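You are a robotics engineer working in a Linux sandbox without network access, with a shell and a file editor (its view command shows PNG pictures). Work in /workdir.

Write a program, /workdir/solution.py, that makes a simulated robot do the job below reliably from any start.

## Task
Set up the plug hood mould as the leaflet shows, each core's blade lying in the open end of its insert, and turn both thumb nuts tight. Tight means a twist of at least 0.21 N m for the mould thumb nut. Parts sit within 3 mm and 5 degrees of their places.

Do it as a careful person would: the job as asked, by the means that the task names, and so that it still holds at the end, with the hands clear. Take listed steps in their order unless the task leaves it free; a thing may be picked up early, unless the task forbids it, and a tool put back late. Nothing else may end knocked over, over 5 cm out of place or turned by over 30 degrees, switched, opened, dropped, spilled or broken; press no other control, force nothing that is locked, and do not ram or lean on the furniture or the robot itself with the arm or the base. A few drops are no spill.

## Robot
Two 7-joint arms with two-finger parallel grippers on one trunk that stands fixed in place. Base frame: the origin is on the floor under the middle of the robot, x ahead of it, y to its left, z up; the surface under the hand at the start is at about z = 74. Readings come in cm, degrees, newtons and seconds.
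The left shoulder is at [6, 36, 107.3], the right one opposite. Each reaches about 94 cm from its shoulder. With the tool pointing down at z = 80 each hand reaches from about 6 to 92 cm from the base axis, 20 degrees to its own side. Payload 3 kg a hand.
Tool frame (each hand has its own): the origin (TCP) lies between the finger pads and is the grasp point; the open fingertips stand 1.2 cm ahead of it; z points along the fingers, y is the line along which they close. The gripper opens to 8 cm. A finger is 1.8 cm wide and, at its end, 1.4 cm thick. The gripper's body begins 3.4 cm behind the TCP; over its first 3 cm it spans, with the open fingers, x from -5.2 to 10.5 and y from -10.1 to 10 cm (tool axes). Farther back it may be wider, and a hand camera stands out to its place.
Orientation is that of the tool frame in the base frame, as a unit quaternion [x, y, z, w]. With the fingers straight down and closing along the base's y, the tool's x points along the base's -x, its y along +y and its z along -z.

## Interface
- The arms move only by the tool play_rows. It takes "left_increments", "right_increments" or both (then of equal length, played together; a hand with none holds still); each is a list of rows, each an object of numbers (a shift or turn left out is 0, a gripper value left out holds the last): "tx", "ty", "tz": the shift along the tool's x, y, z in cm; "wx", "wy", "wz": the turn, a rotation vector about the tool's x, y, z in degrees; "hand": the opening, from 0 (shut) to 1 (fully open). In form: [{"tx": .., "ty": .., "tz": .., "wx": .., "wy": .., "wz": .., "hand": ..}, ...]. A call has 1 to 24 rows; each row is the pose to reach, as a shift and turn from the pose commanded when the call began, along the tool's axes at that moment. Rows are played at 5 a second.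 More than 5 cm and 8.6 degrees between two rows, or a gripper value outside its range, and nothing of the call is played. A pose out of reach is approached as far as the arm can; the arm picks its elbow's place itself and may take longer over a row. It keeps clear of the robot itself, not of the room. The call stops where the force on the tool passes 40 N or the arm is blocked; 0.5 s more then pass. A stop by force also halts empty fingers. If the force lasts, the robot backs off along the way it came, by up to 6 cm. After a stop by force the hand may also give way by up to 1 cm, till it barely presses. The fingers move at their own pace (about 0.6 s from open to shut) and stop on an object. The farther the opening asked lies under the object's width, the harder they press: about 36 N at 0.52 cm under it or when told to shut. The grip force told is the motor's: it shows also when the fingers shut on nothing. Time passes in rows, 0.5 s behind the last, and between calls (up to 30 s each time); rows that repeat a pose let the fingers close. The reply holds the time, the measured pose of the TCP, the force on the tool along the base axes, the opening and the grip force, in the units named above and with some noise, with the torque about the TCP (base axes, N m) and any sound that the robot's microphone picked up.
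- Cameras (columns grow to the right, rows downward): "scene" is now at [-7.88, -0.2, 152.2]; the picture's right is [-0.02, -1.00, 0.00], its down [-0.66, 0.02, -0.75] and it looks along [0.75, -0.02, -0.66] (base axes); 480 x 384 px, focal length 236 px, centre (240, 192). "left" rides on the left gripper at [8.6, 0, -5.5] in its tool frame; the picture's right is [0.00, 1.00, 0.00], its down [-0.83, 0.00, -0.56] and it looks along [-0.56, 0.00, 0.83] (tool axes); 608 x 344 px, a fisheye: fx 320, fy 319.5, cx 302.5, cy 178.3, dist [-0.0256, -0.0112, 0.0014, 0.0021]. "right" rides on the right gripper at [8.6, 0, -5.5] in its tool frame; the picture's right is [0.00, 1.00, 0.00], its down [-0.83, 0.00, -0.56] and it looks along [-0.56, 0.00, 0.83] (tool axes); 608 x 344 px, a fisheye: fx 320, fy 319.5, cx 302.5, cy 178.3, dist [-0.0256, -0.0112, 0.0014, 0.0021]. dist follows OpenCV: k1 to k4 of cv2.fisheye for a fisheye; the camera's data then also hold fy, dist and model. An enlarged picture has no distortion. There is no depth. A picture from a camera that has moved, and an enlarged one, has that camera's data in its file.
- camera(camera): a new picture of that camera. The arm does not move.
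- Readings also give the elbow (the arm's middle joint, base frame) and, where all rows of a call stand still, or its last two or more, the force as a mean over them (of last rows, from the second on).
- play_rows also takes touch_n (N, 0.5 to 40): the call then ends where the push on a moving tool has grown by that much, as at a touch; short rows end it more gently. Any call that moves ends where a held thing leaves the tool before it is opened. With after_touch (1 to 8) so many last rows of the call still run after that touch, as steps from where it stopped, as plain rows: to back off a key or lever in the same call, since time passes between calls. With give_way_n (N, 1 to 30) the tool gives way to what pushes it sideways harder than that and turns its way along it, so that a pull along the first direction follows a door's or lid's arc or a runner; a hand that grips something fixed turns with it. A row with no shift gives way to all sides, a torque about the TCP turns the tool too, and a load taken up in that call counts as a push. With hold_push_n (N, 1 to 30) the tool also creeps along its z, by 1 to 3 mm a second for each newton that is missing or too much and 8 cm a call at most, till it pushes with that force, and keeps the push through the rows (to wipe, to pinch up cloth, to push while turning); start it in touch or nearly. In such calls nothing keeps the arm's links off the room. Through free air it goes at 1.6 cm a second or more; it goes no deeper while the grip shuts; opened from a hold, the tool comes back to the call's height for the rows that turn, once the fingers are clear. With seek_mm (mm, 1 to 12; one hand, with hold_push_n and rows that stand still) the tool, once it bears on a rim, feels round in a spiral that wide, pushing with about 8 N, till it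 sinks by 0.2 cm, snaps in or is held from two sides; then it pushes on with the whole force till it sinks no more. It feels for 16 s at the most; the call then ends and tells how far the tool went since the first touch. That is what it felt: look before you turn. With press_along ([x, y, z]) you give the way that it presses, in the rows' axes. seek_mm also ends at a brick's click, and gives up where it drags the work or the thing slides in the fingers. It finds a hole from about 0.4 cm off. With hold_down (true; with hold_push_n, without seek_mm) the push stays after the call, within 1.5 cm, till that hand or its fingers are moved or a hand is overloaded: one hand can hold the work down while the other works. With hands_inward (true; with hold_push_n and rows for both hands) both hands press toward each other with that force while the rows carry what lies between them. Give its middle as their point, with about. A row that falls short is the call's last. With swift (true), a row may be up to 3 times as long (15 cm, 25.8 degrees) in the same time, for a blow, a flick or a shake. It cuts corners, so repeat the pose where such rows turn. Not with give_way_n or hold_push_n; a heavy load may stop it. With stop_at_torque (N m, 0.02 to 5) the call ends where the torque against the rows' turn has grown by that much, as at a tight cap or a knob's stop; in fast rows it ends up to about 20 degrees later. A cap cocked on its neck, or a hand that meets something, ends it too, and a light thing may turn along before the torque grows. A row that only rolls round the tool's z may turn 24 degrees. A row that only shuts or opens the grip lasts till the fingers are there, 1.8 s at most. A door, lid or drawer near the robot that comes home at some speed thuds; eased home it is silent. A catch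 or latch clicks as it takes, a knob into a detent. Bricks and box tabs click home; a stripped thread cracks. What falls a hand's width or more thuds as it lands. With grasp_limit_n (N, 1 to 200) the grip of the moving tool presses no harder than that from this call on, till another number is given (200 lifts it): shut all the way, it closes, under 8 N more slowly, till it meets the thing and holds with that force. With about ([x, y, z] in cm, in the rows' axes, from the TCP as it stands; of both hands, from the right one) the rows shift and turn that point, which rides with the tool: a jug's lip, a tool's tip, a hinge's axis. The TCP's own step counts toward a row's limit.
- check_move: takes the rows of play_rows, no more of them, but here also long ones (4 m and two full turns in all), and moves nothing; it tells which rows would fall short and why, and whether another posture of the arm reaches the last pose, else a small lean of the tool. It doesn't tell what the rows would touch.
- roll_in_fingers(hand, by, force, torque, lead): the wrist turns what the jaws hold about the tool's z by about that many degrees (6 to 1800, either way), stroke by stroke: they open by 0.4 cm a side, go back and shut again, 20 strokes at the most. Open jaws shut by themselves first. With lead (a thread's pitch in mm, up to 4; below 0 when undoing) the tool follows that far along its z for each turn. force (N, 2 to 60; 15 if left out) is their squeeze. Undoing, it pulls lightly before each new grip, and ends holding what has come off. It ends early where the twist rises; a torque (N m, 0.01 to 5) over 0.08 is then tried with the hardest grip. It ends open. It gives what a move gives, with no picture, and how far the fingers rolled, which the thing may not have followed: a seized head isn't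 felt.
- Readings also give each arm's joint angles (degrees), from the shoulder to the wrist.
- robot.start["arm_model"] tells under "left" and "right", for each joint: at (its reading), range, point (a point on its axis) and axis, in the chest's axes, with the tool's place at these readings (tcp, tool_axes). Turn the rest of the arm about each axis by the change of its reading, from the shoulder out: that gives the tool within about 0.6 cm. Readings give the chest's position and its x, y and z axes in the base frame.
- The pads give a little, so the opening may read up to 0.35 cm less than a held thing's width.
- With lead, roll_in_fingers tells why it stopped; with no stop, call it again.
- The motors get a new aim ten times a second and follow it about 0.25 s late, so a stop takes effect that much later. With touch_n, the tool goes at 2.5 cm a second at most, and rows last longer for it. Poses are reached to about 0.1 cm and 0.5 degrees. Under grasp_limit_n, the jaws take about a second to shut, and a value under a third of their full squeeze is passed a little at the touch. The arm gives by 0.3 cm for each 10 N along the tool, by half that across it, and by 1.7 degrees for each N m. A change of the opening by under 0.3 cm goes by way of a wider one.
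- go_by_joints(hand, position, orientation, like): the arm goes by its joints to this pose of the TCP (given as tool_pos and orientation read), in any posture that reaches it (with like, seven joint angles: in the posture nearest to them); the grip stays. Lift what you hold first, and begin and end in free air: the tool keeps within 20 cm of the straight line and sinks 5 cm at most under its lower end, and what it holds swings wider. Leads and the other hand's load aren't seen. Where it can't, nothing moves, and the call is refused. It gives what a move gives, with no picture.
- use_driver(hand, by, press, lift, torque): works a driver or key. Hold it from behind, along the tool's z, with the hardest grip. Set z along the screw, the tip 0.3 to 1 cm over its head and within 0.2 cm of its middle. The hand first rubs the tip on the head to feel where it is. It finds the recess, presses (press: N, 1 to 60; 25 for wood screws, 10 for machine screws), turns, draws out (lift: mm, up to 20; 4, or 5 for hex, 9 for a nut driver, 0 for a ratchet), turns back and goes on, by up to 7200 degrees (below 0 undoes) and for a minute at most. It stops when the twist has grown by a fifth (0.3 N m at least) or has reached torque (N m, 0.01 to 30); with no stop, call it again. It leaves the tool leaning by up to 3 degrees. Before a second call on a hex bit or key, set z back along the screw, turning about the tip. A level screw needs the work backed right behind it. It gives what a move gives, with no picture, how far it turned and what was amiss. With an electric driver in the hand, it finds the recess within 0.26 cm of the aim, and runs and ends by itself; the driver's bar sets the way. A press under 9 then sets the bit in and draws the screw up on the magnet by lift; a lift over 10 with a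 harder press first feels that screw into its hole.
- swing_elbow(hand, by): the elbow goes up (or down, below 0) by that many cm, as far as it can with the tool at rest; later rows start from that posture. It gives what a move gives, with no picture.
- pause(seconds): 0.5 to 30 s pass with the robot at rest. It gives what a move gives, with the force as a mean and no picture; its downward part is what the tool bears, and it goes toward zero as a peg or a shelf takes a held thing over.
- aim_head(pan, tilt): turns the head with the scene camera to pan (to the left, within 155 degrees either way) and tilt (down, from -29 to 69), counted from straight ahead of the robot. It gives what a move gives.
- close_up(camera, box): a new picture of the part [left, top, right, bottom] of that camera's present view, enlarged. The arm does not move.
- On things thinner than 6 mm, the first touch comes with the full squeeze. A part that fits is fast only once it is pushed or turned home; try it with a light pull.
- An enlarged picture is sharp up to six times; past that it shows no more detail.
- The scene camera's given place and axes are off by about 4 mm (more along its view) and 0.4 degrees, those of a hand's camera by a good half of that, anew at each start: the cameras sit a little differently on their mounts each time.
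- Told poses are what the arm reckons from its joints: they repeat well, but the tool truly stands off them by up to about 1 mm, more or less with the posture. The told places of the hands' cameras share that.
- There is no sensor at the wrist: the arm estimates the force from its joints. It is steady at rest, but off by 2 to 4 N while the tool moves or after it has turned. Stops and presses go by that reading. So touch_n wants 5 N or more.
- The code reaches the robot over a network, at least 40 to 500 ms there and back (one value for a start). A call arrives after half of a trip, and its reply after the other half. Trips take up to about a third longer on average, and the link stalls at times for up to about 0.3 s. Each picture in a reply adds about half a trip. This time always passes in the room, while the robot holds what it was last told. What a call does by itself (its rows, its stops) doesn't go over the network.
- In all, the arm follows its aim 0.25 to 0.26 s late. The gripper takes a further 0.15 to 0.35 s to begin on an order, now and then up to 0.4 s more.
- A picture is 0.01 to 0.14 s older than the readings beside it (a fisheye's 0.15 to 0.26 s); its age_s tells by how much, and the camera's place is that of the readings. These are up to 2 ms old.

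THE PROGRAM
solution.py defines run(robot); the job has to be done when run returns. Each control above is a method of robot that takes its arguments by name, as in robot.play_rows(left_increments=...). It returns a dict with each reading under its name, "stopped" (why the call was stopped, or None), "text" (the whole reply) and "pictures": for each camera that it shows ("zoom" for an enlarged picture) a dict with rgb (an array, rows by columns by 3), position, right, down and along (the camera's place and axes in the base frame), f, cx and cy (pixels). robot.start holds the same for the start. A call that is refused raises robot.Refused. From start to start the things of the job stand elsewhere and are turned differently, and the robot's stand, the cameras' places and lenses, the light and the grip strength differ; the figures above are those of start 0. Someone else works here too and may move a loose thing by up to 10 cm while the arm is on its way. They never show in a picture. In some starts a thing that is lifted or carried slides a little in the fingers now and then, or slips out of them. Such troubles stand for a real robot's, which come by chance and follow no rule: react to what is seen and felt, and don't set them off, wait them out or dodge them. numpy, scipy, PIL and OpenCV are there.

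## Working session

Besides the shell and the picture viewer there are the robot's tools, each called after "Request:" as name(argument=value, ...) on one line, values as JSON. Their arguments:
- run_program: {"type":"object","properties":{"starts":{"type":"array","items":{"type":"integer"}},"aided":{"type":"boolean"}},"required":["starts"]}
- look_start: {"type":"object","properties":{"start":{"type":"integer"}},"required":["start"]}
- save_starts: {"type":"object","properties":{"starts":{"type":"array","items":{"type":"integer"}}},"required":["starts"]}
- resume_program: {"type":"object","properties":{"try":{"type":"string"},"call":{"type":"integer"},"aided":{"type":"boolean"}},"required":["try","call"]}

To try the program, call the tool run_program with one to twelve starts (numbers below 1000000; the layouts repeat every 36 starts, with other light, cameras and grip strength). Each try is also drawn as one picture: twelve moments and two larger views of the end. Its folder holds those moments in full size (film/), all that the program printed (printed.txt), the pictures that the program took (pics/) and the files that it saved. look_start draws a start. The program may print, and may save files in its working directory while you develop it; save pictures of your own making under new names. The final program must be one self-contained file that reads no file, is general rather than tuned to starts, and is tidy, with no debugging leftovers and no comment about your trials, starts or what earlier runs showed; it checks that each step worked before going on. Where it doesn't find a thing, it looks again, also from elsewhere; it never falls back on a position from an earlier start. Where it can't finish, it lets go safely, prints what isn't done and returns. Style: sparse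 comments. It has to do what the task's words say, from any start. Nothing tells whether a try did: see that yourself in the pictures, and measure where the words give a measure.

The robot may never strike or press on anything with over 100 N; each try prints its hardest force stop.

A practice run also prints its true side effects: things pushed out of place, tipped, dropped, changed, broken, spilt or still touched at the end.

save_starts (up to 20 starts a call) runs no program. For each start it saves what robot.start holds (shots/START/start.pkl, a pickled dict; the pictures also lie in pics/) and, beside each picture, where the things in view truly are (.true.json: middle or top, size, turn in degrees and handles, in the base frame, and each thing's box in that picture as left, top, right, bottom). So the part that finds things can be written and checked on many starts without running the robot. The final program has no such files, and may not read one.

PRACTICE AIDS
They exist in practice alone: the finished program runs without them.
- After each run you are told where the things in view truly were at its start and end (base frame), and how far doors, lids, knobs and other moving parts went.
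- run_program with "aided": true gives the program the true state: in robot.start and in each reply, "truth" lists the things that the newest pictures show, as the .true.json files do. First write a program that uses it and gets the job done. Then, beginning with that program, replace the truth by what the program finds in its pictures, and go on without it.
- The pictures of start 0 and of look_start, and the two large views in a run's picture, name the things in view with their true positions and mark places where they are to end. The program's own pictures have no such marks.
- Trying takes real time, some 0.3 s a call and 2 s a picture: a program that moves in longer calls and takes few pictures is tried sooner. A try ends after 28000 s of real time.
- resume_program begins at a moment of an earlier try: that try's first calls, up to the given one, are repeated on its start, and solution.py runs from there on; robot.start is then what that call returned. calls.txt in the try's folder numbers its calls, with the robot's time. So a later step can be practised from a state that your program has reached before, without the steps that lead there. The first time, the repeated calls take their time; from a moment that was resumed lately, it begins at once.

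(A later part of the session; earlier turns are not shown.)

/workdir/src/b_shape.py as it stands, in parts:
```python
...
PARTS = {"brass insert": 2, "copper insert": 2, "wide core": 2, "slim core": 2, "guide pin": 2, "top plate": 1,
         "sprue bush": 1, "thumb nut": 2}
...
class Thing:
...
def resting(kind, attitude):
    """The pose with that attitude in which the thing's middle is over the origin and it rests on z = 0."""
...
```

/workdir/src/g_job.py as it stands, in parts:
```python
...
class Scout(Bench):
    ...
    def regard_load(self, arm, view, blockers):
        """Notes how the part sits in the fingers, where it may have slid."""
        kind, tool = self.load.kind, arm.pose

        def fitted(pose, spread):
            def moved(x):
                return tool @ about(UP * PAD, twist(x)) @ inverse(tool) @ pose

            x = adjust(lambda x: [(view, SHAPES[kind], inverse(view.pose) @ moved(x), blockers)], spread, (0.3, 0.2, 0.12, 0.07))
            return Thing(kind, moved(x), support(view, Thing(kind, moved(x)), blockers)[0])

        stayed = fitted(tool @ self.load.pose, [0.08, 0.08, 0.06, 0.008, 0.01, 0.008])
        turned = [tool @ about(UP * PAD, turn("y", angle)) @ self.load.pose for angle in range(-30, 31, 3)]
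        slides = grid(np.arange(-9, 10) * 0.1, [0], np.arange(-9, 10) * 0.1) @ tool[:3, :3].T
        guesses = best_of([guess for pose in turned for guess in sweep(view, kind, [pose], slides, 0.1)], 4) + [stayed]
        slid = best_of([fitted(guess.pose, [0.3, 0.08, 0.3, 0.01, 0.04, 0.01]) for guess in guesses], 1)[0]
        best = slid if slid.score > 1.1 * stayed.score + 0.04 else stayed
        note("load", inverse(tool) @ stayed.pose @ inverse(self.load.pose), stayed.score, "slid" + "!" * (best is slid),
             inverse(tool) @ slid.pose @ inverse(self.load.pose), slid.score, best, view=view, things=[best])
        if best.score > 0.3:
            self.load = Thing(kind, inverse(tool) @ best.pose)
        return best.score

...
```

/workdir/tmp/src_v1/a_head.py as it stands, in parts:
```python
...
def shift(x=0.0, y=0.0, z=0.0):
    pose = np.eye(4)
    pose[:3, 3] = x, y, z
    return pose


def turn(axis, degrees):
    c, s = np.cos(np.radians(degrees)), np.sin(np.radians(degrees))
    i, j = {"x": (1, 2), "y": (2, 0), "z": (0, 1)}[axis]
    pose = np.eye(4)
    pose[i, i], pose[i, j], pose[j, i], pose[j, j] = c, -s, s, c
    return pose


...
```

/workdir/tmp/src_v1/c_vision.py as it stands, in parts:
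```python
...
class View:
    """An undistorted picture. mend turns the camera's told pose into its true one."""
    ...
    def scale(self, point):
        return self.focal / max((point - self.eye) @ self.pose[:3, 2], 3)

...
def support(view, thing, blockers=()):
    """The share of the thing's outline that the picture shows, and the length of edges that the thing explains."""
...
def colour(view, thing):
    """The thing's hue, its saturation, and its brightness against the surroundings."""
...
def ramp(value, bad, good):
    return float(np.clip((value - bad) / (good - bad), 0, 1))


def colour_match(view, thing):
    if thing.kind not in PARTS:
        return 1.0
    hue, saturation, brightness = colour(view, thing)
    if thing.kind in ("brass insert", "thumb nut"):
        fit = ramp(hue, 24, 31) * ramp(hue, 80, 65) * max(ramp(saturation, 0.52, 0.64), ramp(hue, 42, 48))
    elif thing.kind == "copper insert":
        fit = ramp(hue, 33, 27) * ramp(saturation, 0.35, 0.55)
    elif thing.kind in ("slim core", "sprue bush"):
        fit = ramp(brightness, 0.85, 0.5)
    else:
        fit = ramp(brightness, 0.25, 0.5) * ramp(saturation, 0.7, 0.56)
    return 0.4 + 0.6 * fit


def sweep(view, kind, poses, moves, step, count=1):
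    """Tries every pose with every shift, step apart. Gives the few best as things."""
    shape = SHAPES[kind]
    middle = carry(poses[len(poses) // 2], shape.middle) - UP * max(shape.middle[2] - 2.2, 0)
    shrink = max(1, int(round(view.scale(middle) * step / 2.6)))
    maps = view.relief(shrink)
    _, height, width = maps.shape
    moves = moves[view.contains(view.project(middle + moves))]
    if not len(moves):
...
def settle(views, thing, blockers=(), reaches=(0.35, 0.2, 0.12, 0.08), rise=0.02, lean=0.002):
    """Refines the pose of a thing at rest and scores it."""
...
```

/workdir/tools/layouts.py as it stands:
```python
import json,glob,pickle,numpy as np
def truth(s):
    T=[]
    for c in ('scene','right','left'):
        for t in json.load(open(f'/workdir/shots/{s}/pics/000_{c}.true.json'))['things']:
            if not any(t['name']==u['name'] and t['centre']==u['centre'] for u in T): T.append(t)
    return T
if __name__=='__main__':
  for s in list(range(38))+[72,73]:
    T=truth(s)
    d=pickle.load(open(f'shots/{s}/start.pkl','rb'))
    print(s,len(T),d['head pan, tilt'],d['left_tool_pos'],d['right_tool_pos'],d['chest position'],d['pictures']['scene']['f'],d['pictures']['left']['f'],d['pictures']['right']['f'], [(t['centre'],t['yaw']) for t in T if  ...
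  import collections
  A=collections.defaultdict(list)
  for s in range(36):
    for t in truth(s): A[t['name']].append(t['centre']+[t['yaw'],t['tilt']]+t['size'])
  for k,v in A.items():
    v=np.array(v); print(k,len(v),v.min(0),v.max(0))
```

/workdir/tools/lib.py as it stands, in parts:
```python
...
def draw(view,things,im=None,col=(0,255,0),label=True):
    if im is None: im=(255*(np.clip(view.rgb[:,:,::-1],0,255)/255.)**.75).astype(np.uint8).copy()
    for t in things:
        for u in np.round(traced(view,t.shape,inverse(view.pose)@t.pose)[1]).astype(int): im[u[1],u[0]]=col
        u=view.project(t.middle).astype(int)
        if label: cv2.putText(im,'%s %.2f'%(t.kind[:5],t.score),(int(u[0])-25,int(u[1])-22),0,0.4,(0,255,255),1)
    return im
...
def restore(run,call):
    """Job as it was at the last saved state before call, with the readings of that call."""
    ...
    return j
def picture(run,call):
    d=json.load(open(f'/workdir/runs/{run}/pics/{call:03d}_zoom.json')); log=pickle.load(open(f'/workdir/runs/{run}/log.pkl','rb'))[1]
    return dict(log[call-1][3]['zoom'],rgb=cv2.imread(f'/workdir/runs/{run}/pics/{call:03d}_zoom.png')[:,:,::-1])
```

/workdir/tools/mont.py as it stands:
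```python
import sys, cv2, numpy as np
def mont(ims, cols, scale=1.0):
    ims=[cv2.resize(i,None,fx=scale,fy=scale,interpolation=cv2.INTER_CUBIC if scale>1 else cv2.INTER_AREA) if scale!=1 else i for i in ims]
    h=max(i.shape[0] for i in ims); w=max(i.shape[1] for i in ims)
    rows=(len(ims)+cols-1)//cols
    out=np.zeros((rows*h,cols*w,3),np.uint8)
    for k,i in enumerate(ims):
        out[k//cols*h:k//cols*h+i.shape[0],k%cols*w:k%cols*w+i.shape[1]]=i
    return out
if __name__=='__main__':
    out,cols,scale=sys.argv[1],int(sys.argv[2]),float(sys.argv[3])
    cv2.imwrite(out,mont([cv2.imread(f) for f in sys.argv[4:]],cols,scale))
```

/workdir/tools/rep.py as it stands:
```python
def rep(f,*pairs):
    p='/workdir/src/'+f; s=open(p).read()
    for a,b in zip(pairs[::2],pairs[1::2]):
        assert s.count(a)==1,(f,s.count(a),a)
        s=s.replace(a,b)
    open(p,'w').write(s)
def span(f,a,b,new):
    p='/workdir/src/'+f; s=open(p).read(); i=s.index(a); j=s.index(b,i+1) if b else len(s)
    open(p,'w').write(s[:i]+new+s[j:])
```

```bash
cd /workdir
cat > tools/sum.sh <<'E'
#!/bin/bash
# sum.sh run  -> condensed log
grep -E "^#|Setback|Not done|mould is|END|Trace|Error|held thing" /workdir/runs/$1*/printed.txt | grep -vE "^#[0-9]+ (look|found|survey|plan) " | cut -c1-${2:-200}
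E
chmod +x tools/sum.sh; tools/sum.sh 015 230
```

```text
#18 calibrate_hand right -> 74.019 (0.6s) 
#29 calibrate_hand left -> 73.923 (0.7s) 
#29 ===== brass insert@-5.4 
#31 inspect left brass insert[69.2  14.61 74.97] h15 t0 s0.60 e10.6 {0.00 0.01 -0.03 h0 T0} -> brass insert[69.25 14.57 74.92] h15 t0 s0.70 e13.2 {0.05 -0.03 -0.08 h0 T0} (0.4s) 
#39 load [ 0.03  0.01  0.02  0.03  0.08 -0.01] 0.721 slid [-0.06  0.02  0.19 -0.16 -2.71  0.13] 0.728 brass insert[ 64.41 -16.39  78.51] h0 t0 s0.72 e0.0 {0.01 -0.09 -0.09 h0 T0} v039_003_load.jpg
#39 aim [-0.05  0.03 -0.01  0.03  0.01 -0.05] [ 0.8  39.71] v039_004_aim.jpg
#41 short [ 0.   -0.06 -0.04] 
#44 seat brass insert[ 64.38 -16.37  76.36] h1 t0 s0.72 e12.4 {0.08 -0.07 -0.04 h1 T0} [ 0.02 -0.01 -0.  ] [brass insert[ 64.39 -16.4   76.7 ] h1 t2 s0.42 e5.5 {0.09 -0.10 0.30 h1 T0}; brass insert[ 64.38 -16.4   77.29] h3 t6 s0.3
#44 ===== brass insert@5.4 
#46 inspect left brass insert[68.5   6.94 74.97] h18 t0 s0.57 e9.3 {-0.00 0.04 -0.03 h-0 T0} -> brass insert[68.52  6.94 74.96] h18 t0 s0.71 e14.7 {0.02 0.04 -0.04 h0 T0} (0.3s) 
#54 load [-0.07  0.02  0.03  0.09  0.04 -0.07] 0.631 slid [-0.21  0.03  0.21 -0.02 -2.49 -0.  ] 0.714 brass insert[64.41 -5.68 78.45] h0 t0 s0.63 e0.0 {0.01 -0.08 -0.05 h0 T0} v054_007_load.jpg
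#54 aim [-0.02  0.    0.    0.04 -0.06 -0.01] [ 0.7  40.22] v054_008_aim.jpg
#56 short [-0.   -0.04 -0.05] 
#59 seat brass insert[64.34 -5.55 76.37] h1 t0 s0.74 e13.1 {0.04 0.05 -0.03 h1 T0} [-0.01  0.04 -0.  ] [brass insert[64.34 -5.61 76.71] h1 t3 s0.57 e8.2 {0.04 -0.01 0.31 h1 T0}; brass insert[64.34 -5.63 77.25] h-1 t3 s0.17 e0.4 {W
#59 ===== copper insert@-1.8 
#61 inspect left copper insert[62.   16.6  74.97] h5 t0 s0.59 e8.9 {0.00 -0.10 -0.03 h-0 T0} -> copper insert[62.05 16.64 74.91] h5 t0 s0.70 e13.3 {0.05 -0.06 -0.09 h0 T0} (0.3s) 
#69 load [-0.06  0.01  0.01 -0.06 -0.27  0.02] 0.670 slid [-0.18  0.01  0.15 -0.04 -2.58  0.04] 0.769 copper insert[ 64.46 -12.82  78.5 ] h0 t0 s0.67 e0.0 {0.06 -0.02 -0.10 h0 T0} v069_011_load.jpg
#69 aim [-0.03  0.04 -0.01  0.02 -0.01 -0.05] [ 0.8  42.03] v069_012_aim.jpg
#71 short [ 0.   -0.07 -0.05] 
#74 seat copper insert[ 64.38 -12.71  76.36] h-0 t0 s0.83 e13.7 {0.08 0.09 -0.04 h-0 T0} [0.01 0.05 0.  ] [copper insert[ 64.39 -12.78  76.74] h1 t2 s0.55 e6.9 {0.09 0.02 0.34 h1 T0}; copper insert[ 64.36 -12.89  77.38] h0 t5 s0.4
#74 ===== copper insert@1.8 
#76 inspect left copper insert[55.54  5.19 74.97] h2 t0 s0.66 e12.6 {0.04 -0.01 -0.03 h0 T0} -> copper insert[55.53  5.24 74.94] h2 t0 s0.73 e14.4 {0.03 0.04 -0.06 h-0 T0} (0.3s) 
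#84 load [-0.08  0.02  0.02 -0.1  -0.2   0.03] 0.661 slid [-0.16  0.01  0.11 -0.25 -2.03  0.11] 0.743 copper insert[64.45 -9.29 78.46] h0 t0 s0.66 e0.0 {0.05 -0.09 -0.04 h0 T0} v084_015_load.jpg
#84 aim [-0.04 -0.01  0.01  0.05 -0.04 -0.04] [ 0.8  35.72] v084_016_aim.jpg
#86 short [ 0.02 -0.05 -0.02] 
#89 seat copper insert[64.38 -9.13 76.38] h0 t0 s0.83 e13.6 {0.08 0.07 -0.02 h0 T0} [0.03 0.07 0.  ] [copper insert[64.37 -9.22 76.69] h1 t11 s0.58 e7.5 {0.07 -0.02 0.29 h1 T0}; copper insert[64.34 -9.29 77.37] h-2 t4 s0.46 e6.4 {
#89 ===== wide core@-5.4 
#91 !! inspect left wide core[ 47.28 -24.12  75.57] h-79 t0 s0.62 e9.8 {0.08 -0.02 -0.03 h0 T0} SETBACK: the wide core is not where it was seen 
Setback with the wide core: the wide core is not where it was seen
#101 recover wide core@-5.4 -> None (16.6s) 
#101 ===== wide core@-5.4 
#104 inspect left wide core[ 47.29 -24.13  75.57] h-79 t0 s0.63 e10.0 {0.09 -0.03 -0.03 h0 T0} -> wide core[ 47.25 -24.1   75.54] h-79 t0 s0.49 e6.4 {0.05 -0.00 -0.06 h0 T0} (0.3s) 
#112 load [-0.07  0.01  0.04  0.01 -0.07 -0.12] 0.776 slid [-0.13  0.01  0.08  0.02 -0.1  -0.18] 0.792 wide core[ 62.38 -16.39  79.03] h0 t0 s0.78 e0.0 {0.08 0.01 -0.07 h0 T0} v112_021_load.jpg
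#112 aim [-0.07  0.02 -0.02 -0.02 -0.05  0.15] [ 0.83 49.19] v112_022_aim.jpg
#114 short [ 0.02  0.04 -0.06] 
#117 seat wide core[ 62.24 -16.38  76.95] h0 t0 s0.76 e8.1 {0.04 -0.08 -0.05 h0 T0} [-0. -0. -0.] [wide core[ 62.48 -16.37  77.89] h1 t2 s0.44 e3.9 {WRONG 0.28 -0.07 0.89 h1 T0}] v117_023_seat.jpg
#117 ===== wide core@5.4 
#119 inspect left wide core[49.36  2.55 75.57] h-111 t0 s0.58 e9.3 {0.06 -0.05 -0.03 h-0 T0} -> wide core[49.41  2.59 75.56] h-111 t0 s0.69 e9.7 {0.11 -0.01 -0.04 h0 T0} (0.3s) 
#127 load [-0.14  0.01  0.03  0.09  0.14 -0.31] 0.727 slid [-0.27  0.01  0.12  0.16  0.11 -0.35] 0.774 wide core[62.47 -5.57 79.06] h1 t0 s0.73 e0.0 {0.07 0.03 -0.04 h-0 T0} v127_025_load.jpg
#127 aim [-0.01 -0.01 -0.06  0.01 -0.04  0.01] [ 0.83 51.99] v127_026_aim.jpg
#129 short [ 0.02 -0.01  0.03] 
#132 seat wide core[62.28 -5.63 76.91] h0 t0 s0.76 e8.8 {0.08 -0.03 -0.09 h0 T0} [ 0.01 -0.03  0.  ] [wide core[62.49 -5.62 77.85] h1 t4 s0.53 e5.0 {WRONG 0.29 -0.02 0.85 h1 T0}] v132_027_seat.jpg
#132 ===== slim core@-1.8 
#134 inspect left slim core[ 46.68 -13.59  75.57] h-36 t0 s0.71 e10.6 {0.08 -0.09 -0.03 h1 T0} -> slim core[ 46.66 -13.58  75.54] h-36 t0 s0.79 e11.1 {0.06 -0.08 -0.06 h1 T0} (0.3s) 
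#142 load [-0.03 -0.01  0.03  0.04 -0.16 -0.16] 0.691 slid [-0.09 -0.01  0.07  0.03 -0.26 -0.32] 0.701 slim core[ 62.32 -12.79  79.04] h0 t0 s0.69 e0.0 {0.12 0.01 -0.06 h0 T0} v142_029_load.jpg
#142 aim [-0.04 -0.01 -0.03 -0.12 -0.09  0.06] [ 0.81 58.58] v142_030_aim.jpg
#144 short [ 0.06 -0.01 -0.05] 
#147 seat slim core[ 62.21 -12.81  76.94] h-0 t0 s0.78 e8.8 {0.01 -0.01 -0.06 h-0 T0} [-0.05 -0.   -0.  ] [slim core[ 62.16 -12.8   77.94] h-0 t2 s0.52 e5.0 {WRONG -0.04 0.00 0.94 h-0 T0}] v147_031_seat.jpg
#147 ===== slim core@1.8 
#152 inspect right slim core[ 83.17 -22.71  75.57] h55 t0 s0.67 e11.1 {0.07 -0.01 -0.03 h-0 T0} -> slim core[ 83.1  -22.64  75.56] h54 t0 s0.87 e14.3 {0.00 0.06 -0.04 h-1 T0} (0.3s) 
#160 load [-0.02 -0.07  0.01 -0.24 -0.2   0.21] 0.747 slid [-0.02 -0.07  0.01 -0.35 -0.31  0.3 ] 0.746 slim core[62.3  -9.12 79.  ] h0 t0 s0.75 e0.0 {0.10 0.08 -0.10 h-1 T0} v160_033_load.jpg
#160 aim [-0.04  0.04  0.08 -0.03 -0.1  -0.2 ] [ 0.78 17.64] v160_034_aim.jpg
#162 short [-0.    0.06 -0.1 ] 
#165 seat slim core[62.21 -9.18 77.05] h0 t0 s0.83 e11.9 {0.01 0.02 0.05 h0 T0} [-0.03 -0.01 -0.  ] [slim core[62.22 -9.14 77.99] h1 t2 s0.46 e5.1 {WRONG 0.02 0.06 0.99 h1 T0}] v165_035_seat.jpg
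#165 ===== guide pin@-8.2 
#170 inspect left guide pin[79.37 15.41 76.07] h0 t0 s0.62 e4.2 {0.07 0.01 -0.03 h0 T0} -> guide pin[79.38 15.4  76.06] h0 t0 s0.73 e4.8 {0.08 -0.00 -0.04 h0 T0} (0.1s) 
#178 load [ 0.03  0.03  0.01  0.06  0.06 -0.01] 0.485 slid [ 0.16  0.03 -0.04  0.11  0.72 -0.01] 0.465 guide pin[ 64.46 -19.17  79.55] h90 t0 s0.49 e0.0 {0.06 -0.07 -0.05 h0 T0} v178_037_load.jpg
#178 aim [-0.06  0.01  0.01  0.06  0.03 -0.1 ] [ 0.8  17.84] v178_038_aim.jpg
#180 short [-0.   -0.02 -0.07] 
#183 seat guide pin[ 64.34 -19.13  77.48] h90 t0 s0.65 e2.8 {0.04 0.07 -0.02 h0 T0} [-0.02  0.05 -0.  ] [guide pin[ 64.34 -19.22  78.01] h90 t1 s0.47 e1.9 {0.04 -0.02 0.51 h0 T0}; guide pin[ 64.33 -19.25  78.49] h90 t3 s0.39 e1.4 
#183 ===== guide pin@8.2 
#188 inspect right guide pin[81.94 -7.71 76.07] h0 t0 s0.64 e4.3 {0.14 -0.01 -0.03 h0 T0} -> guide pin[81.88 -7.67 76.08] h-0 t0 s0.67 e4.3 {0.08 0.03 -0.02 h0 T0} (0.0s) 
#196 load [-0.01 -0.02  0.01  0.01 -0.07 -0.  ] 0.628 slid [-0.04 -0.02  0.02  0.03 -1.14  0.01] 0.643 guide pin[64.36 -2.75 79.58] h89 t0 s0.63 e0.0 {0.06 0.15 -0.02 h0 T0} v196_041_load.jpg
#196 aim [-0.04  0.06  0.07 -0.    0.04 -0.15] [ 0.78 13.27] v196_042_aim.jpg
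#198 short [ 0.04  0.05 -0.06] 
#201 seat guide pin[64.35 -2.78 77.54] h90 t0 s0.57 e2.2 {0.05 0.02 0.04 h0 T0} [ 0.02 -0.04  0.  ] [guide pin[64.34 -2.66 78.08] h90 t2 s0.41 e1.5 {WRONG 0.04 0.14 0.58 h0 T0}; guide pin[64.33 -2.76 78.58] h90 t3 s0.39 e1.7 {WRON
#201 ===== top plate@0.0 
#203 inspect right top plate[ 74.41 -10.56  74.77] h-9 t0 s0.83 e60.0 {0.11 -0.06 -0.03 h-0 T0} -> top plate[ 74.36 -10.5   74.87] h-10 t0 s0.92 e43.9 {0.06 0.00 0.07 h-1 T0} (0.3s) 
#211 load [ 0.01 -0.03  0.05 -0.08  0.17 -0.07] 0.885 slid [ 0.02 -0.03  0.05 -0.13  0.17 -0.07] 0.886 top plate[ 64.47 -11.02  82.66] h0 t0 s0.89 e0.0 {0.07 0.08 0.06 h0 T0} v211_045_load.jpg
#211 aim [-0.08  0.    0.   -0.01  0.   -0.21] [0.83 6.47] v211_046_aim.jpg
#214 short [ 0.03 -0.    0.07] 
#217 seat top plate[ 64.37 -11.    78.21] h0 t0 s0.90 e40.2 {0.07 0.00 0.01 h0 T0} [ 0.06 -0.01  0.04] [top plate[ 64.26 -11.    78.81] h0 t6 s0.48 e15.8 {WRONG -0.04 -0.00 0.61 h0 T0}] v217_047_seat.jpg
#217 ===== sprue bush@0.0 
#219 inspect right sprue bush[ 67.91 -27.71  75.2 ] h0 t0 s0.72 e10.4 {0.11 -0.01 -0.00 h0 T0} -> sprue bush[ 67.79 -27.63  75.2 ] h-0 t0 s0.76 e10.4 {-0.01 0.07 -0.00 h0 T0} (0.1s) 
Setback with the sprue bush: the sprue bush is not in the fingers
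   .226 play r n3  t465 [67.73, -27.64, 79.72] F [-0.6, 1.8, -0.1] w 0.0 22.2 q [-11, 38, 19, 110, -20, 35, -69] stopped in row 1 (right hand): the held thing left the tool; the commanded pose is now the measured one
#235 recover sprue bush@0.0 -> None (3.8s) 
#235 ===== sprue bush@0.0 
#238 inspect right sprue bush[ 67.83 -27.69  75.2 ] h0 t0 s0.71 e10.2 {0.13 0.01 -0.00 h0 T0} -> sprue bush[ 67.76 -27.69  75.21] h-0 t0 s0.78 e10.6 {0.06 0.01 0.01 h0 T0} (0.1s) 
#246 load [-0.03  0.01 -0.    0.02  0.25 -0.  ] 0.760 slid [-0.04  0.01 -0.    0.05  0.76 -0.  ] 0.761 sprue bush[ 64.31 -10.95  81.35] h150 t0 s0.76 e0.0 {0.11 -0.05 -0.05 h0 T0} v246_051_load.jpg
#246 aim [-0.11 -0.02  0.11  0.11 -0.1  -0.03] [ 0.82 40.63] v246_052_aim.jpg
#248 short [ 0.01 -0.03 -0.05] 
#251 seat sprue bush[ 64.2  -10.99  79.2 ] h150 t0 s0.86 e12.2 {-0.00 0.01 0.00 h0 T0} [-0.09  0.01 -0.  ] [sprue bush[ 64.16 -10.97  79.71] h150 t1 s0.23 e0.2 {-0.04 0.03 0.51 h0 T0}; sprue bush[ 64.37 -11.08  80.21] h150 t2 s0.3
#251 ===== thumb nut@-10.8 
#253 inspect right thumb nut[ 51.56 -31.72  74.76] h0 t0 s0.70 e8.4 {0.06 -0.02 -0.04 h0 T0} -> thumb nut[ 51.47 -31.7   74.76] h-0 t0 s0.73 e8.5 {-0.03 0.00 -0.04 h0 T0} (0.1s) 
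#261 load [-0.08 -0.01 -0.02 -0.08  0.29  0.  ] 0.768 slid [-0.07 -0.01 -0.04 -0.14  1.53  0.  ] 0.789 thumb nut[ 64.41 -21.8   83.09] h135 t0 s0.77 e0.0 {0.11 0.00 -0.01 h0 T0} v261_055_load.jpg
#261 aim [-0.09  0.01  0.02  0.02 -0.19  0.33] [ 0.74 11.59] v261_056_aim.jpg
#263 short [ 0.02 -0.03  0.78] 
#301 seat thumb nut[ 64.29 -21.79  79.78] h135 t0 s0.66 e7.0 {-0.01 0.01 -0.02 h0 T0} [-0.05 -0.01  0.  ] [thumb nut[ 64.37 -21.77  80.81] h135 t1 s0.28 e1.2 {WRONG 0.07 0.03 1.01 h0 T0}] v301_057_seat.jpg
#301 tighten thumb nut@-10.8 -> None (0.2s) 
#301 ===== thumb nut@10.8 
#304 inspect right thumb nut[84.05 -2.11 74.76] h0 t0 s0.62 e6.7 {0.05 -0.01 -0.04 h0 T0} -> thumb nut[83.99 -2.08 74.74] h0 t0 s0.76 e9.5 {-0.01 0.02 -0.06 h0 T0} (0.1s) 
#313 load [-0.   -0.03  0.02 -0.04  0.01 -0.02] 0.643 slid [-0.02 -0.04  0.03 -0.14  0.11 -0.06] 0.642 thumb nut[45.16 -9.02 76.15] h-60 t0 s0.64 e0.0 {-0.04 0.08 -0.05 h0 T0} v313_059_load.jpg
#317 set_down right [ 45.09  -9.05  73.97   0.     0.   -60.  ] 4.200 -> None (0.1s) 
#317 ===== thumb nut@10.8 
#319 inspect right thumb nut[45.09 -9.05 74.76] h-60 t0 s0.00 e0.0 {-0.01 0.05 -0.04 h0 T0} -> thumb nut[45.06 -9.01 74.77] h-0 t0 s0.69 e8.0 {-0.04 0.09 -0.03 h0 T0} (0.1s) 
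#327 load [-0.05 -0.01 -0.01  0.05 -0.   -0.  ] 0.700 slid [-0.09 -0.01  0.01  0.09  0.22 -0.  ] 0.718 thumb nut[64.36 -0.18 83.02] h120 t0 s0.70 e0.0 {-0.04 0.12 -0.08 h0 T0} v327_061_load.jpg
#327 aim [-0.04  0.01  0.1  -0.11 -0.05 -0.32] [ 0.76 17.6 ] v327_062_aim.jpg
#330 short [-0.08  0.06  0.71] 
#368 seat thumb nut[64.3  -0.19 79.86] h120 t0 s0.70 e7.5 {0.00 0.01 0.06 h0 T0} [-0.02 -0.01  0.  ] [thumb nut[64.31 -0.18 80.88] h120 t1 s0.25 e0.7 {WRONG 0.01 0.02 1.08 h0 T0}] v368_063_seat.jpg
#368 tighten thumb nut@10.8 -> None (0.2s) 
The mould is set up and both thumb nuts are tight.
END calls 371 cpu 52 real 912
```

View /workdir/runs/015_start2/film.png

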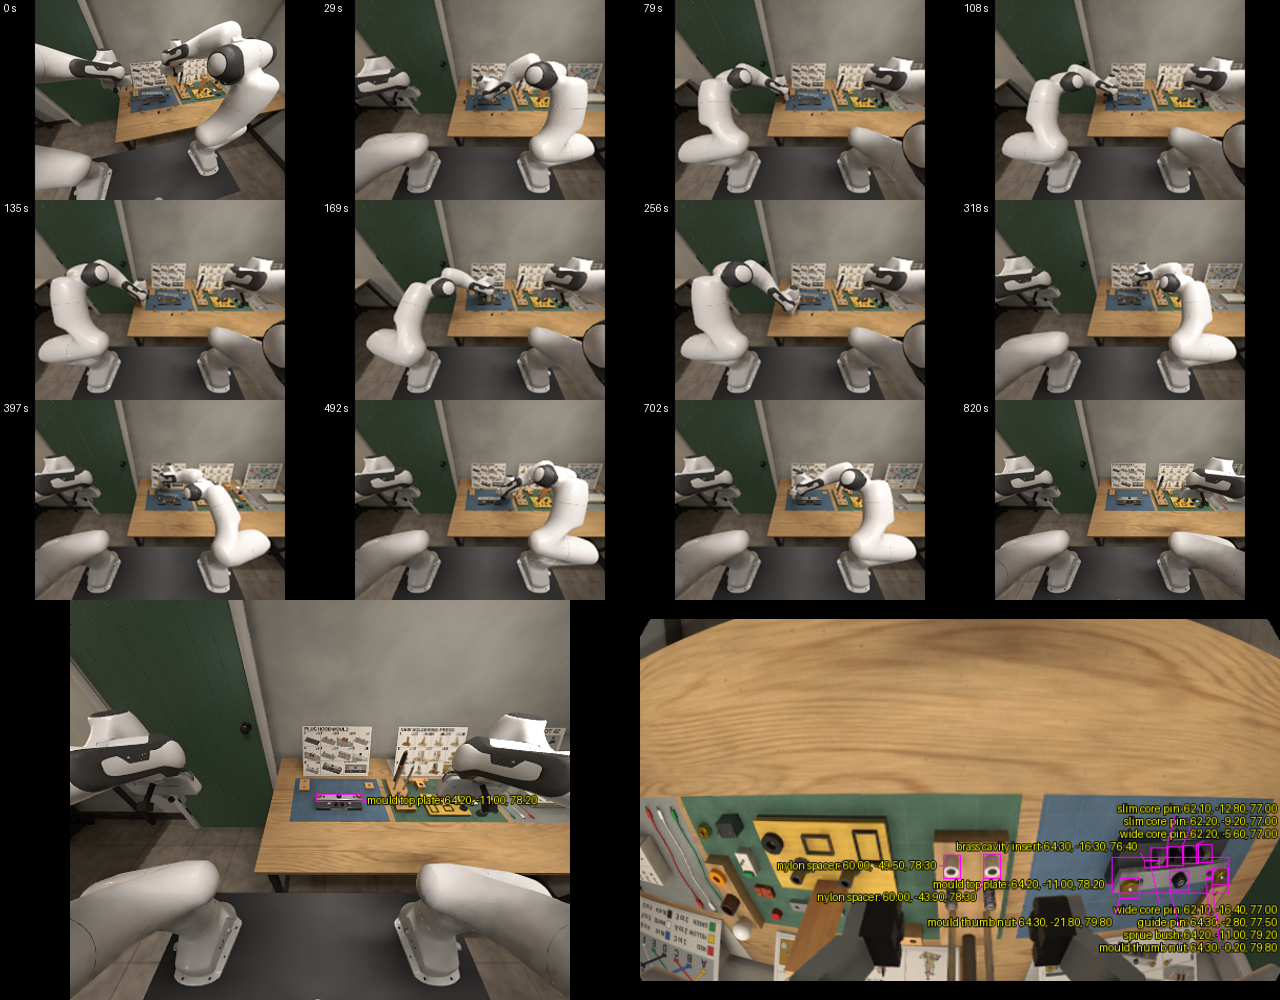

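```bash
cd /workdir && grep -E "^#(91|104) look|^   \.22[0-9]" runs/015_start2/printed.txt | cut -c1-420; python3 tools/mont.py tmp/a.png 3 0.7 runs/015_start2/v091*.jpg runs/015_start2/v104*.jpg runs/015_start2/v069*load.jpg runs/015_start2/v211*aim.jpg runs/015_start2/v178*load.jpg runs/015_start2/v368*.jpg
```

```text
#91 look [slim core[ 47.08 -24.12  75.54] h-83 t0 s0.58 e6.5 {WRONG 0.48 -10.62 -0.06 h-46 T0}; wide core[ 47.26 -24.08  75.54] h-79 t0 s0.49 e6.9 {0.06 0.02 -0.06 h0 T0}; slim core[ 47.07 -24.13  75.54] h-83 t180 s0.57 e5.8 {WRONG 0.47 -10.63 -0.06 h0 T0}] v091_018_look.jpg
#104 look [slim core[ 47.05 -24.16  75.55] h-83 t180 s0.56 e5.6 {WRONG 0.45 -10.66 -0.05 h0 T0}; wide core[ 47.25 -24.1   75.54] h-79 t0 s0.49 e6.4 {0.05 -0.00 -0.06 h0 T0}; slim core[ 47.07 -24.15  75.54] h-83 t0 s0.52 e6.0 {WRONG 0.47 -10.65 -0.06 h-46 T0}] v104_020_look.jpg
   .220 play r n4  t455 [67.87, -27.61, 82.72] F [-1.0, -0.5, -1.3] w 4.98 0.0 q [-12, 35, 20, 110, -18, 38, -70] 
   .221 play r n7 {'touch_n': 8} t457 [67.77, -27.6, 79.75] F [0.3, -0.9, 1.1] w 4.98 0.0 q [-11, 38, 19, 109, -20, 36, -70] 
   .222 play r n7 {'touch_n': 8} t459 [67.81, -27.66, 76.64] F [-0.7, 1.7, 1.6] w 4.98 0.0 q [-10, 42, 17, 108, -21, 33, -69] 
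   .223 play r n2  t460 [67.78, -27.65, 76.68] F [1.3, 1.2, -0.3] w 4.98 0.0 q [-10, 42, 17, 108, -22, 32, -69] 
   .224 play r n1  t462 [67.78, -27.67, 76.8] F [1.5, 0.7, 2.0] w 2.72 28.1 q [-10, 42, 17, 108, -21, 32, -69] 
   .225 play r n4  t464 [67.73, -27.65, 79.71] F [-0.3, 2.0, -0.8] w 0.0 21.4 q [-11, 38, 19, 110, -20, 35, -69] 
   .226 play r n3  t465 [67.73, -27.64, 79.72] F [-0.6, 1.8, -0.1] w 0.0 22.2 q [-11, 38, 19, 110, -20, 35, -69] stopped in row 1 (right hand): the held thing left the tool; the commanded pose is now the measured one
   .227 play r n8 {'touch_n': 20} t467 [67.67, -27.61, 83.18] F [1.2, 0.1, -0.5] w 0.0 21.7 q [-12, 34, 20, 111, -18, 38, -70] 
   .228 play r n20  t472 [35.97, -48.0, 106.01] F [2.2, 0.2, 0.3] w 0.0 21.7 q [-32, -42, 10, 158, 7, 64, -28] 
   .229 play r n2  t473 [35.99, -47.99, 106.0] F [2.2, 0.3, 0.0] w 0.0 22.6 q [-32, -42, 10, 158, 7, 64, -28] 
```

View /workdir/tmp/a.png

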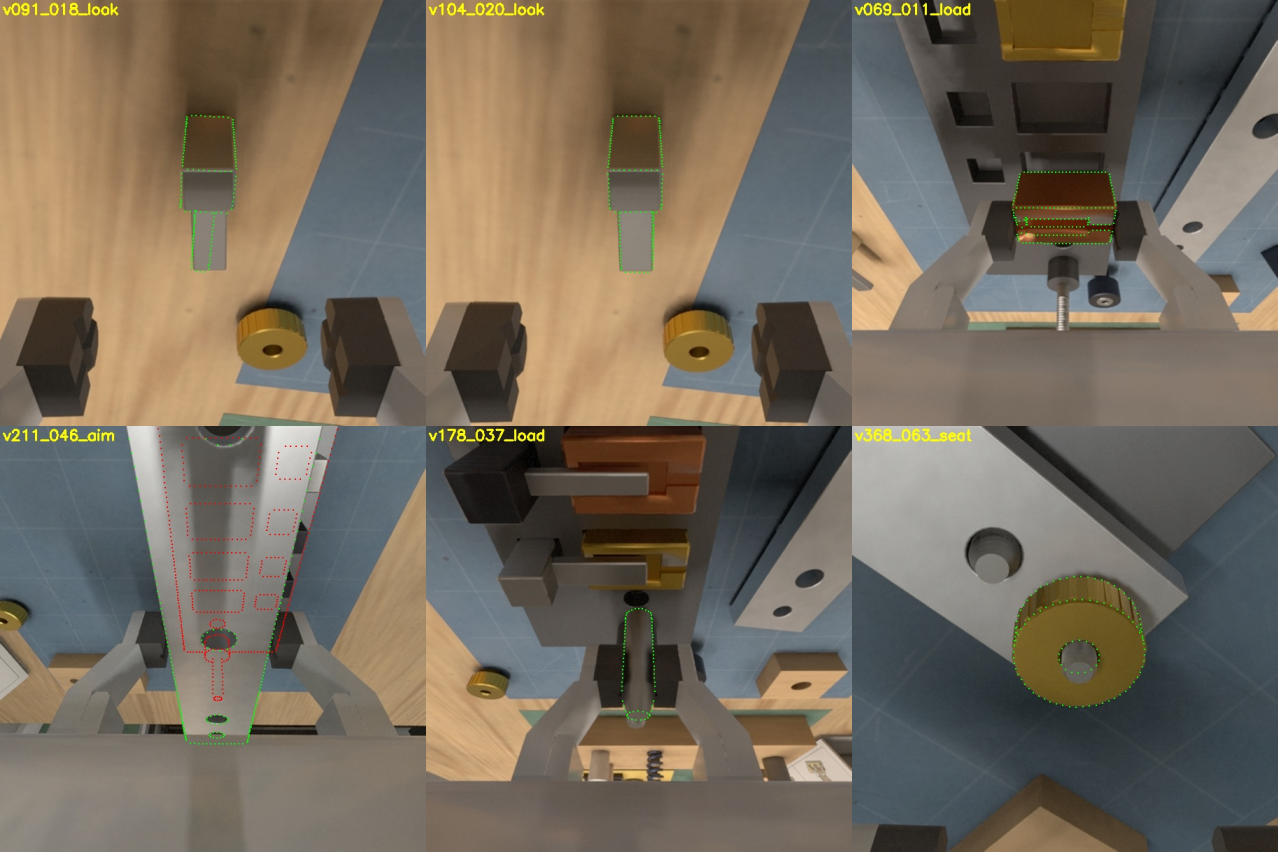

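```bash
cd /workdir && cat > tmp/u1.py <<'E'
exec(open('/workdir/tools/lib.py').read())
j=restore('015_start2',91); a=j.arms[0]; v=View(picture('015_start2',91),a.mend)
t=settle([v],Thing('wide core',shift(47.26,-24.08,74)@resting('wide core',turn('z',-79))))
print(colour(v,t),support(v,t),v.scale(t.middle))
ims=[]
for c in (54,69):
    j=restore('015_start2',c); a=j.arms[0]; v=View(picture('015_start2',c),a.mend)
    im=draw(v,[]); ims.append(cv2.resize(im[225:365,210:400],None,fx=3.3,fy=3.3,interpolation=cv2.INTER_CUBIC))
    im=cv2.imread(glob.glob('runs/015_start2/v%03d*load.jpg'%c)[0]); ims.append(cv2.resize(im[225:365,210:400],None,fx=3.3,fy=3.3,interpolation=cv2.INTER_CUBIC))
cv2.imwrite('tmp/a.png',np.vstack([np.hstack(ims[:2]),np.hstack(ims[2:])]))
E
python3 tmp/u1.py
```

```text
Traceback (most recent call last):
  File "/workdir/tmp/u1.py", line 2, in <module>
    j=restore('015_start2',91); a=j.arms[0]; v=View(picture('015_start2',91),a.mend)
                                                    ~~~~~~~^^^^^^^^^^^^^^^^^
  File "<string>", line 50, in picture
FileNotFoundError: [Errno 2] No such file or directory: '/workdir/runs/015_start2/pics/091_zoom.json'
```

View /workdir/tmp/a.png

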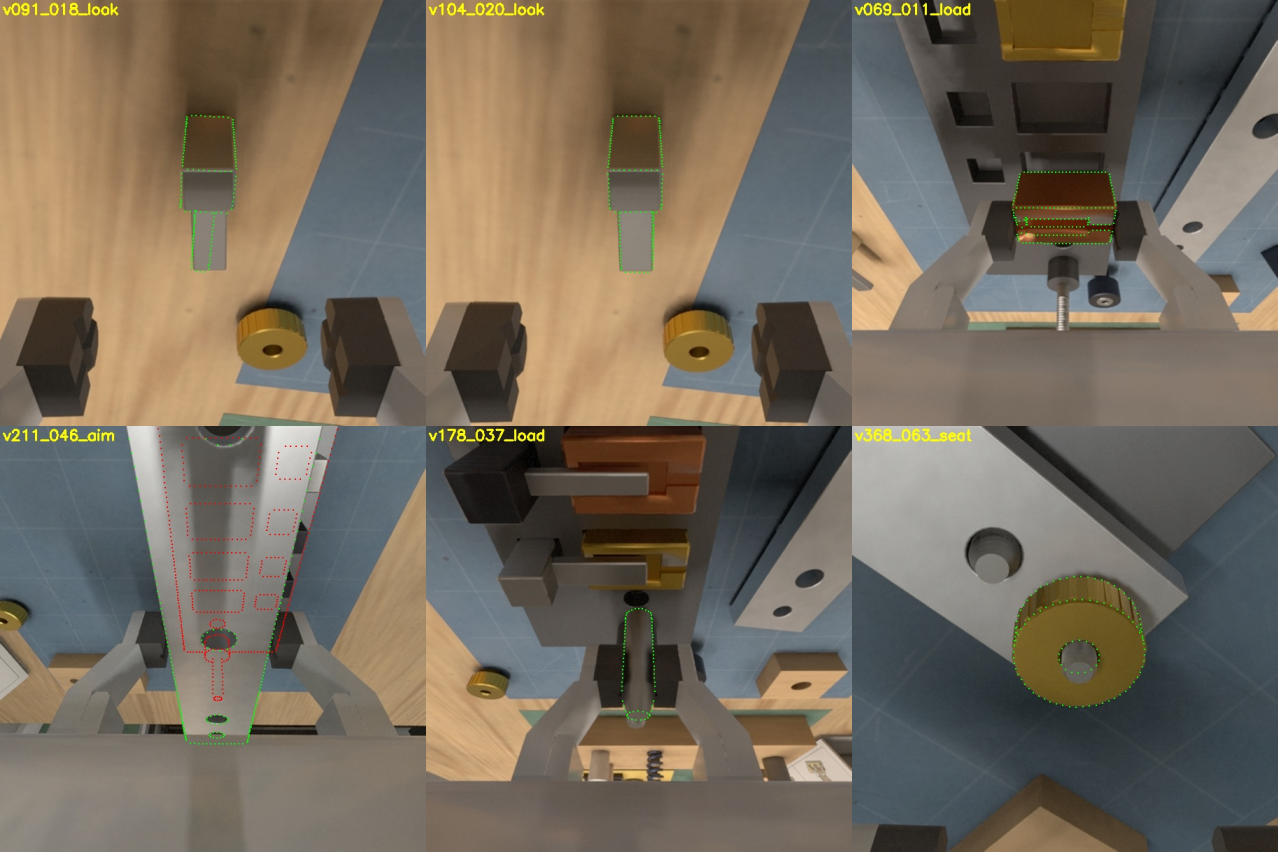

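```bash
cd /workdir && ls runs/015_start2/pics | tr '\n' ' ' | cut -c1-1500; echo; ls runs/015_start2 | wc -l; du -sh runs/015_start2; df -h /workdir | tail -1
```

```text
000_left.json 000_left.png 000_right.json 000_right.png 000_scene.json 000_scene.png 005_zoom.json 005_zoom.png 006_zoom.json 006_zoom.png 007_zoom.json 007_zoom.png 008_zoom.json 008_zoom.png 009_zoom.json 009_zoom.png 010_zoom.json 010_zoom.png 014_zoom.json 014_zoom.png 017_zoom.json 017_zoom.png 019_zoom.json 019_zoom.png 022_zoom.json 022_zoom.png 029_zoom.json 029_zoom.png 032_zoom.json 032_zoom.png 034_zoom.json 034_zoom.png 037_zoom.json 037_zoom.png 040_zoom.json 040_zoom.png 050_zoom.json 050_zoom.png 056_zoom.json 056_zoom.png 059_zoom.json 059_zoom.png 069_zoom.json 069_zoom.png 075_zoom.json 075_zoom.png 078_zoom.json 078_zoom.png 088_zoom.json 088_zoom.png 094_zoom.json 094_zoom.png 096_zoom.json 096_zoom.png 106_zoom.json 106_zoom.png 112_zoom.json 112_zoom.png 114_zoom.json 114_zoom.png 120_zoom.json 120_zoom.png 121_zoom.json 121_zoom.png 122_zoom.json 122_zoom.png 123_zoom.json 123_zoom.png 124_zoom.json 124_zoom.png 125_zoom.json 125_zoom.png 129_zoom.json 129_zoom.png 138_zoom.json 138_zoom.png 144_zoom.json 144_zoom.png 146_zoom.json 146_zoom.png 155_zoom.json 155_zoom.png 161_zoom.json 161_zoom.png 163_zoom.json 163_zoom.png 172_zoom.json 172_zoom.png 178_zoom.json 178_zoom.png 183_zoom.json 183_zoom.png 192_zoom.json 192_zoom.png 198_zoom.json 198_zoom.png 204_zoom.json 204_zoom.png 212_zoom.json 212_zoom.png 218_zoom.json 218_zoom.png 224_zoom.json 224_zoom.png 232_zoom.json 232_zoom.png 238_zoom.json 238_zoom.png 240_zoom.json 240_zoom.png 248_zoom.js

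87
39M	runs/015_start2
/dev/vda        252G  1.8G   80G   3% /
```

```bash
cd /workdir && head -20 runs/015_start2/calls.txt | cut -c1-160; tail -3 runs/015_start2/calls.txt | cut -c1-160; ls runs/015_start2/pics/*zoom.png | wc -l; grep -c close_up runs/015_start2/calls.txt
python3 - <<'E'
s=open('/workdir/tools/lib.py').read()
i=s.index('def picture(')
s=s[:i]+'''_LOGS={}
def runlog(run):
    if run not in _LOGS: _LOGS[run]=pickle.load(open(f'/workdir/runs/{run}/log.pkl','rb'))[1]
    return _LOGS[run]
def picture(run,call):
    log=runlog(run); n=sum('zoom' in l[3] for l in log[:call])
    f=sorted(glob.glob(f'/workdir/runs/{run}/pics/*_zoom.png'),key=lambda f:int(f.split('/')[-1].split('_')[0]))[n-1]
    return dict(log[call-1][3]['zoom'],rgb=cv2.imread(f)[:,:,::-1])
'''
open('/workdir/tools/lib.py','w').write(s)
E
python3 tmp/u1.py
```

```text
1 2.6 s play_rows
2 5.8 s play_rows
3 7.1 s aim_head
4 7.3 s close_up
5 7.7 s close_up
6 7.9 s close_up
7 8.2 s close_up
8 8.4 s close_up
9 8.7 s close_up
10 14.6 s play_rows
11 16.8 s play_rows
12 17.1 s close_up
13 20.4 s play_rows
14 20.6 s close_up
15 24.4 s play_rows
16 24.7 s close_up
17 29.1 s play_rows
18 29.3 s close_up
19 34.3 s play_rows
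20 36.0 s play_rows
369 813.0 s play_rows
370 817.7 s play_rows
371 820.0 s play_rows
72
72
(np.float32(32.45825), np.float32(0.59875), np.float32(0.36172497)) [ 0.77 10.94] 42.09900485612879
```

View /workdir/tmp/a.png

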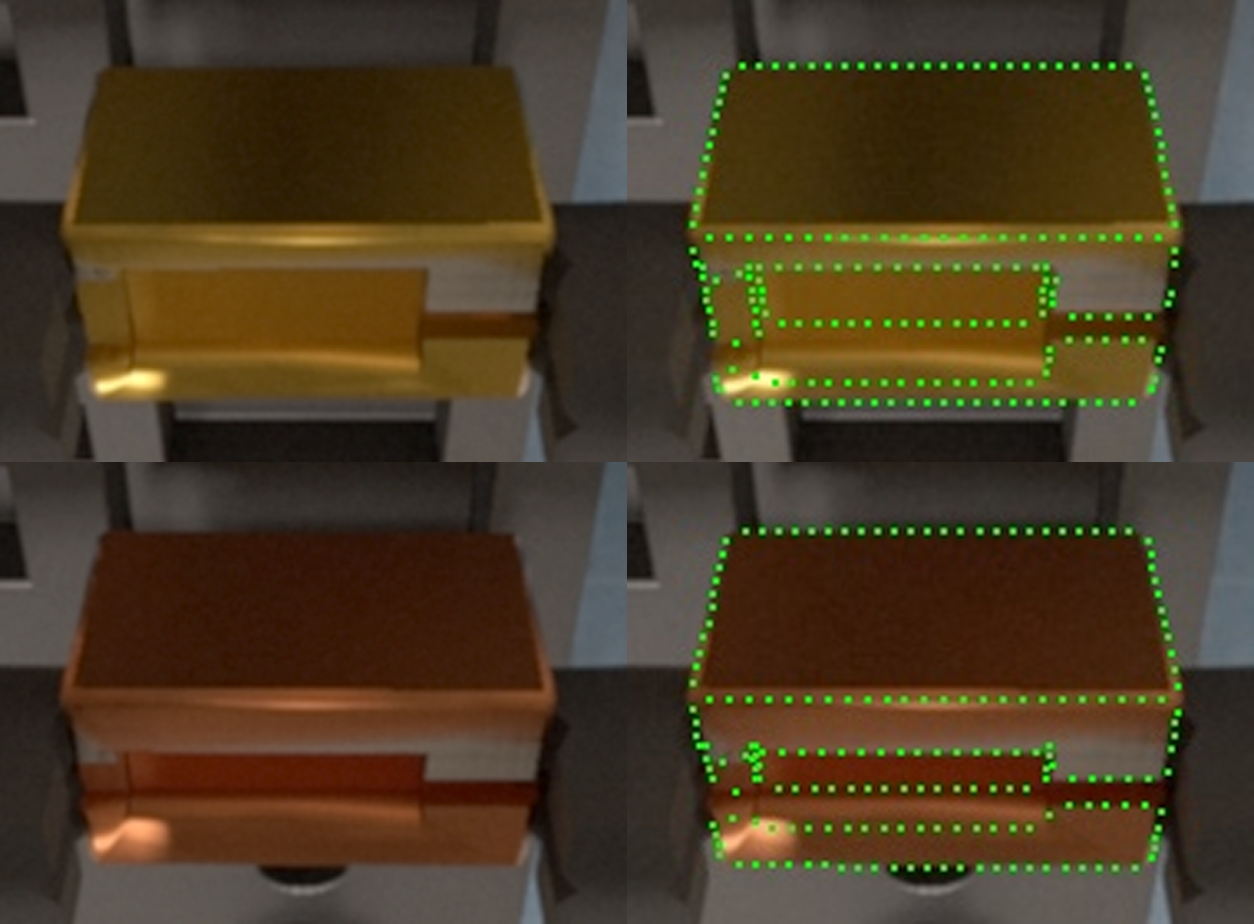

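```bash
cd /workdir && python3 - <<'E'
exec(open('/workdir/tools/rep.py').read())
span('c_vision.py','def colour_match','def sweep(','''def colour_match(view, thing):
    if thing.kind not in PARTS:
        return 1.0
    hue, saturation, brightness = colour(view, thing)
    if thing.kind in ("brass insert", "thumb nut"):
        return 0.4 + 0.6 * ramp(hue, 24, 31) * ramp(hue, 80, 65) * max(ramp(saturation, 0.52, 0.64), ramp(hue, 42, 48))
    if thing.kind == "copper insert":
        return 0.4 + 0.6 * ramp(hue, 33, 27) * ramp(saturation, 0.35, 0.55)
    black = thing.kind in ("slim core", "sprue bush")
    fit = ramp(brightness, 0.85, 0.5) if black else ramp(brightness, 0.25, 0.5) * ramp(saturation, 0.7, 0.56)
    return 1 - (1 - fit) * (0.6 if view.scale(thing.middle) < 22 else 0.15)  # from close by, the shape tells more


''')
rep('g_job.py','slid.score > 1.1 * stayed.score + 0.04','slid.score > 1.15 * stayed.score + 0.04')
E
tools/build.sh dev
```

```text
1739 lines
```

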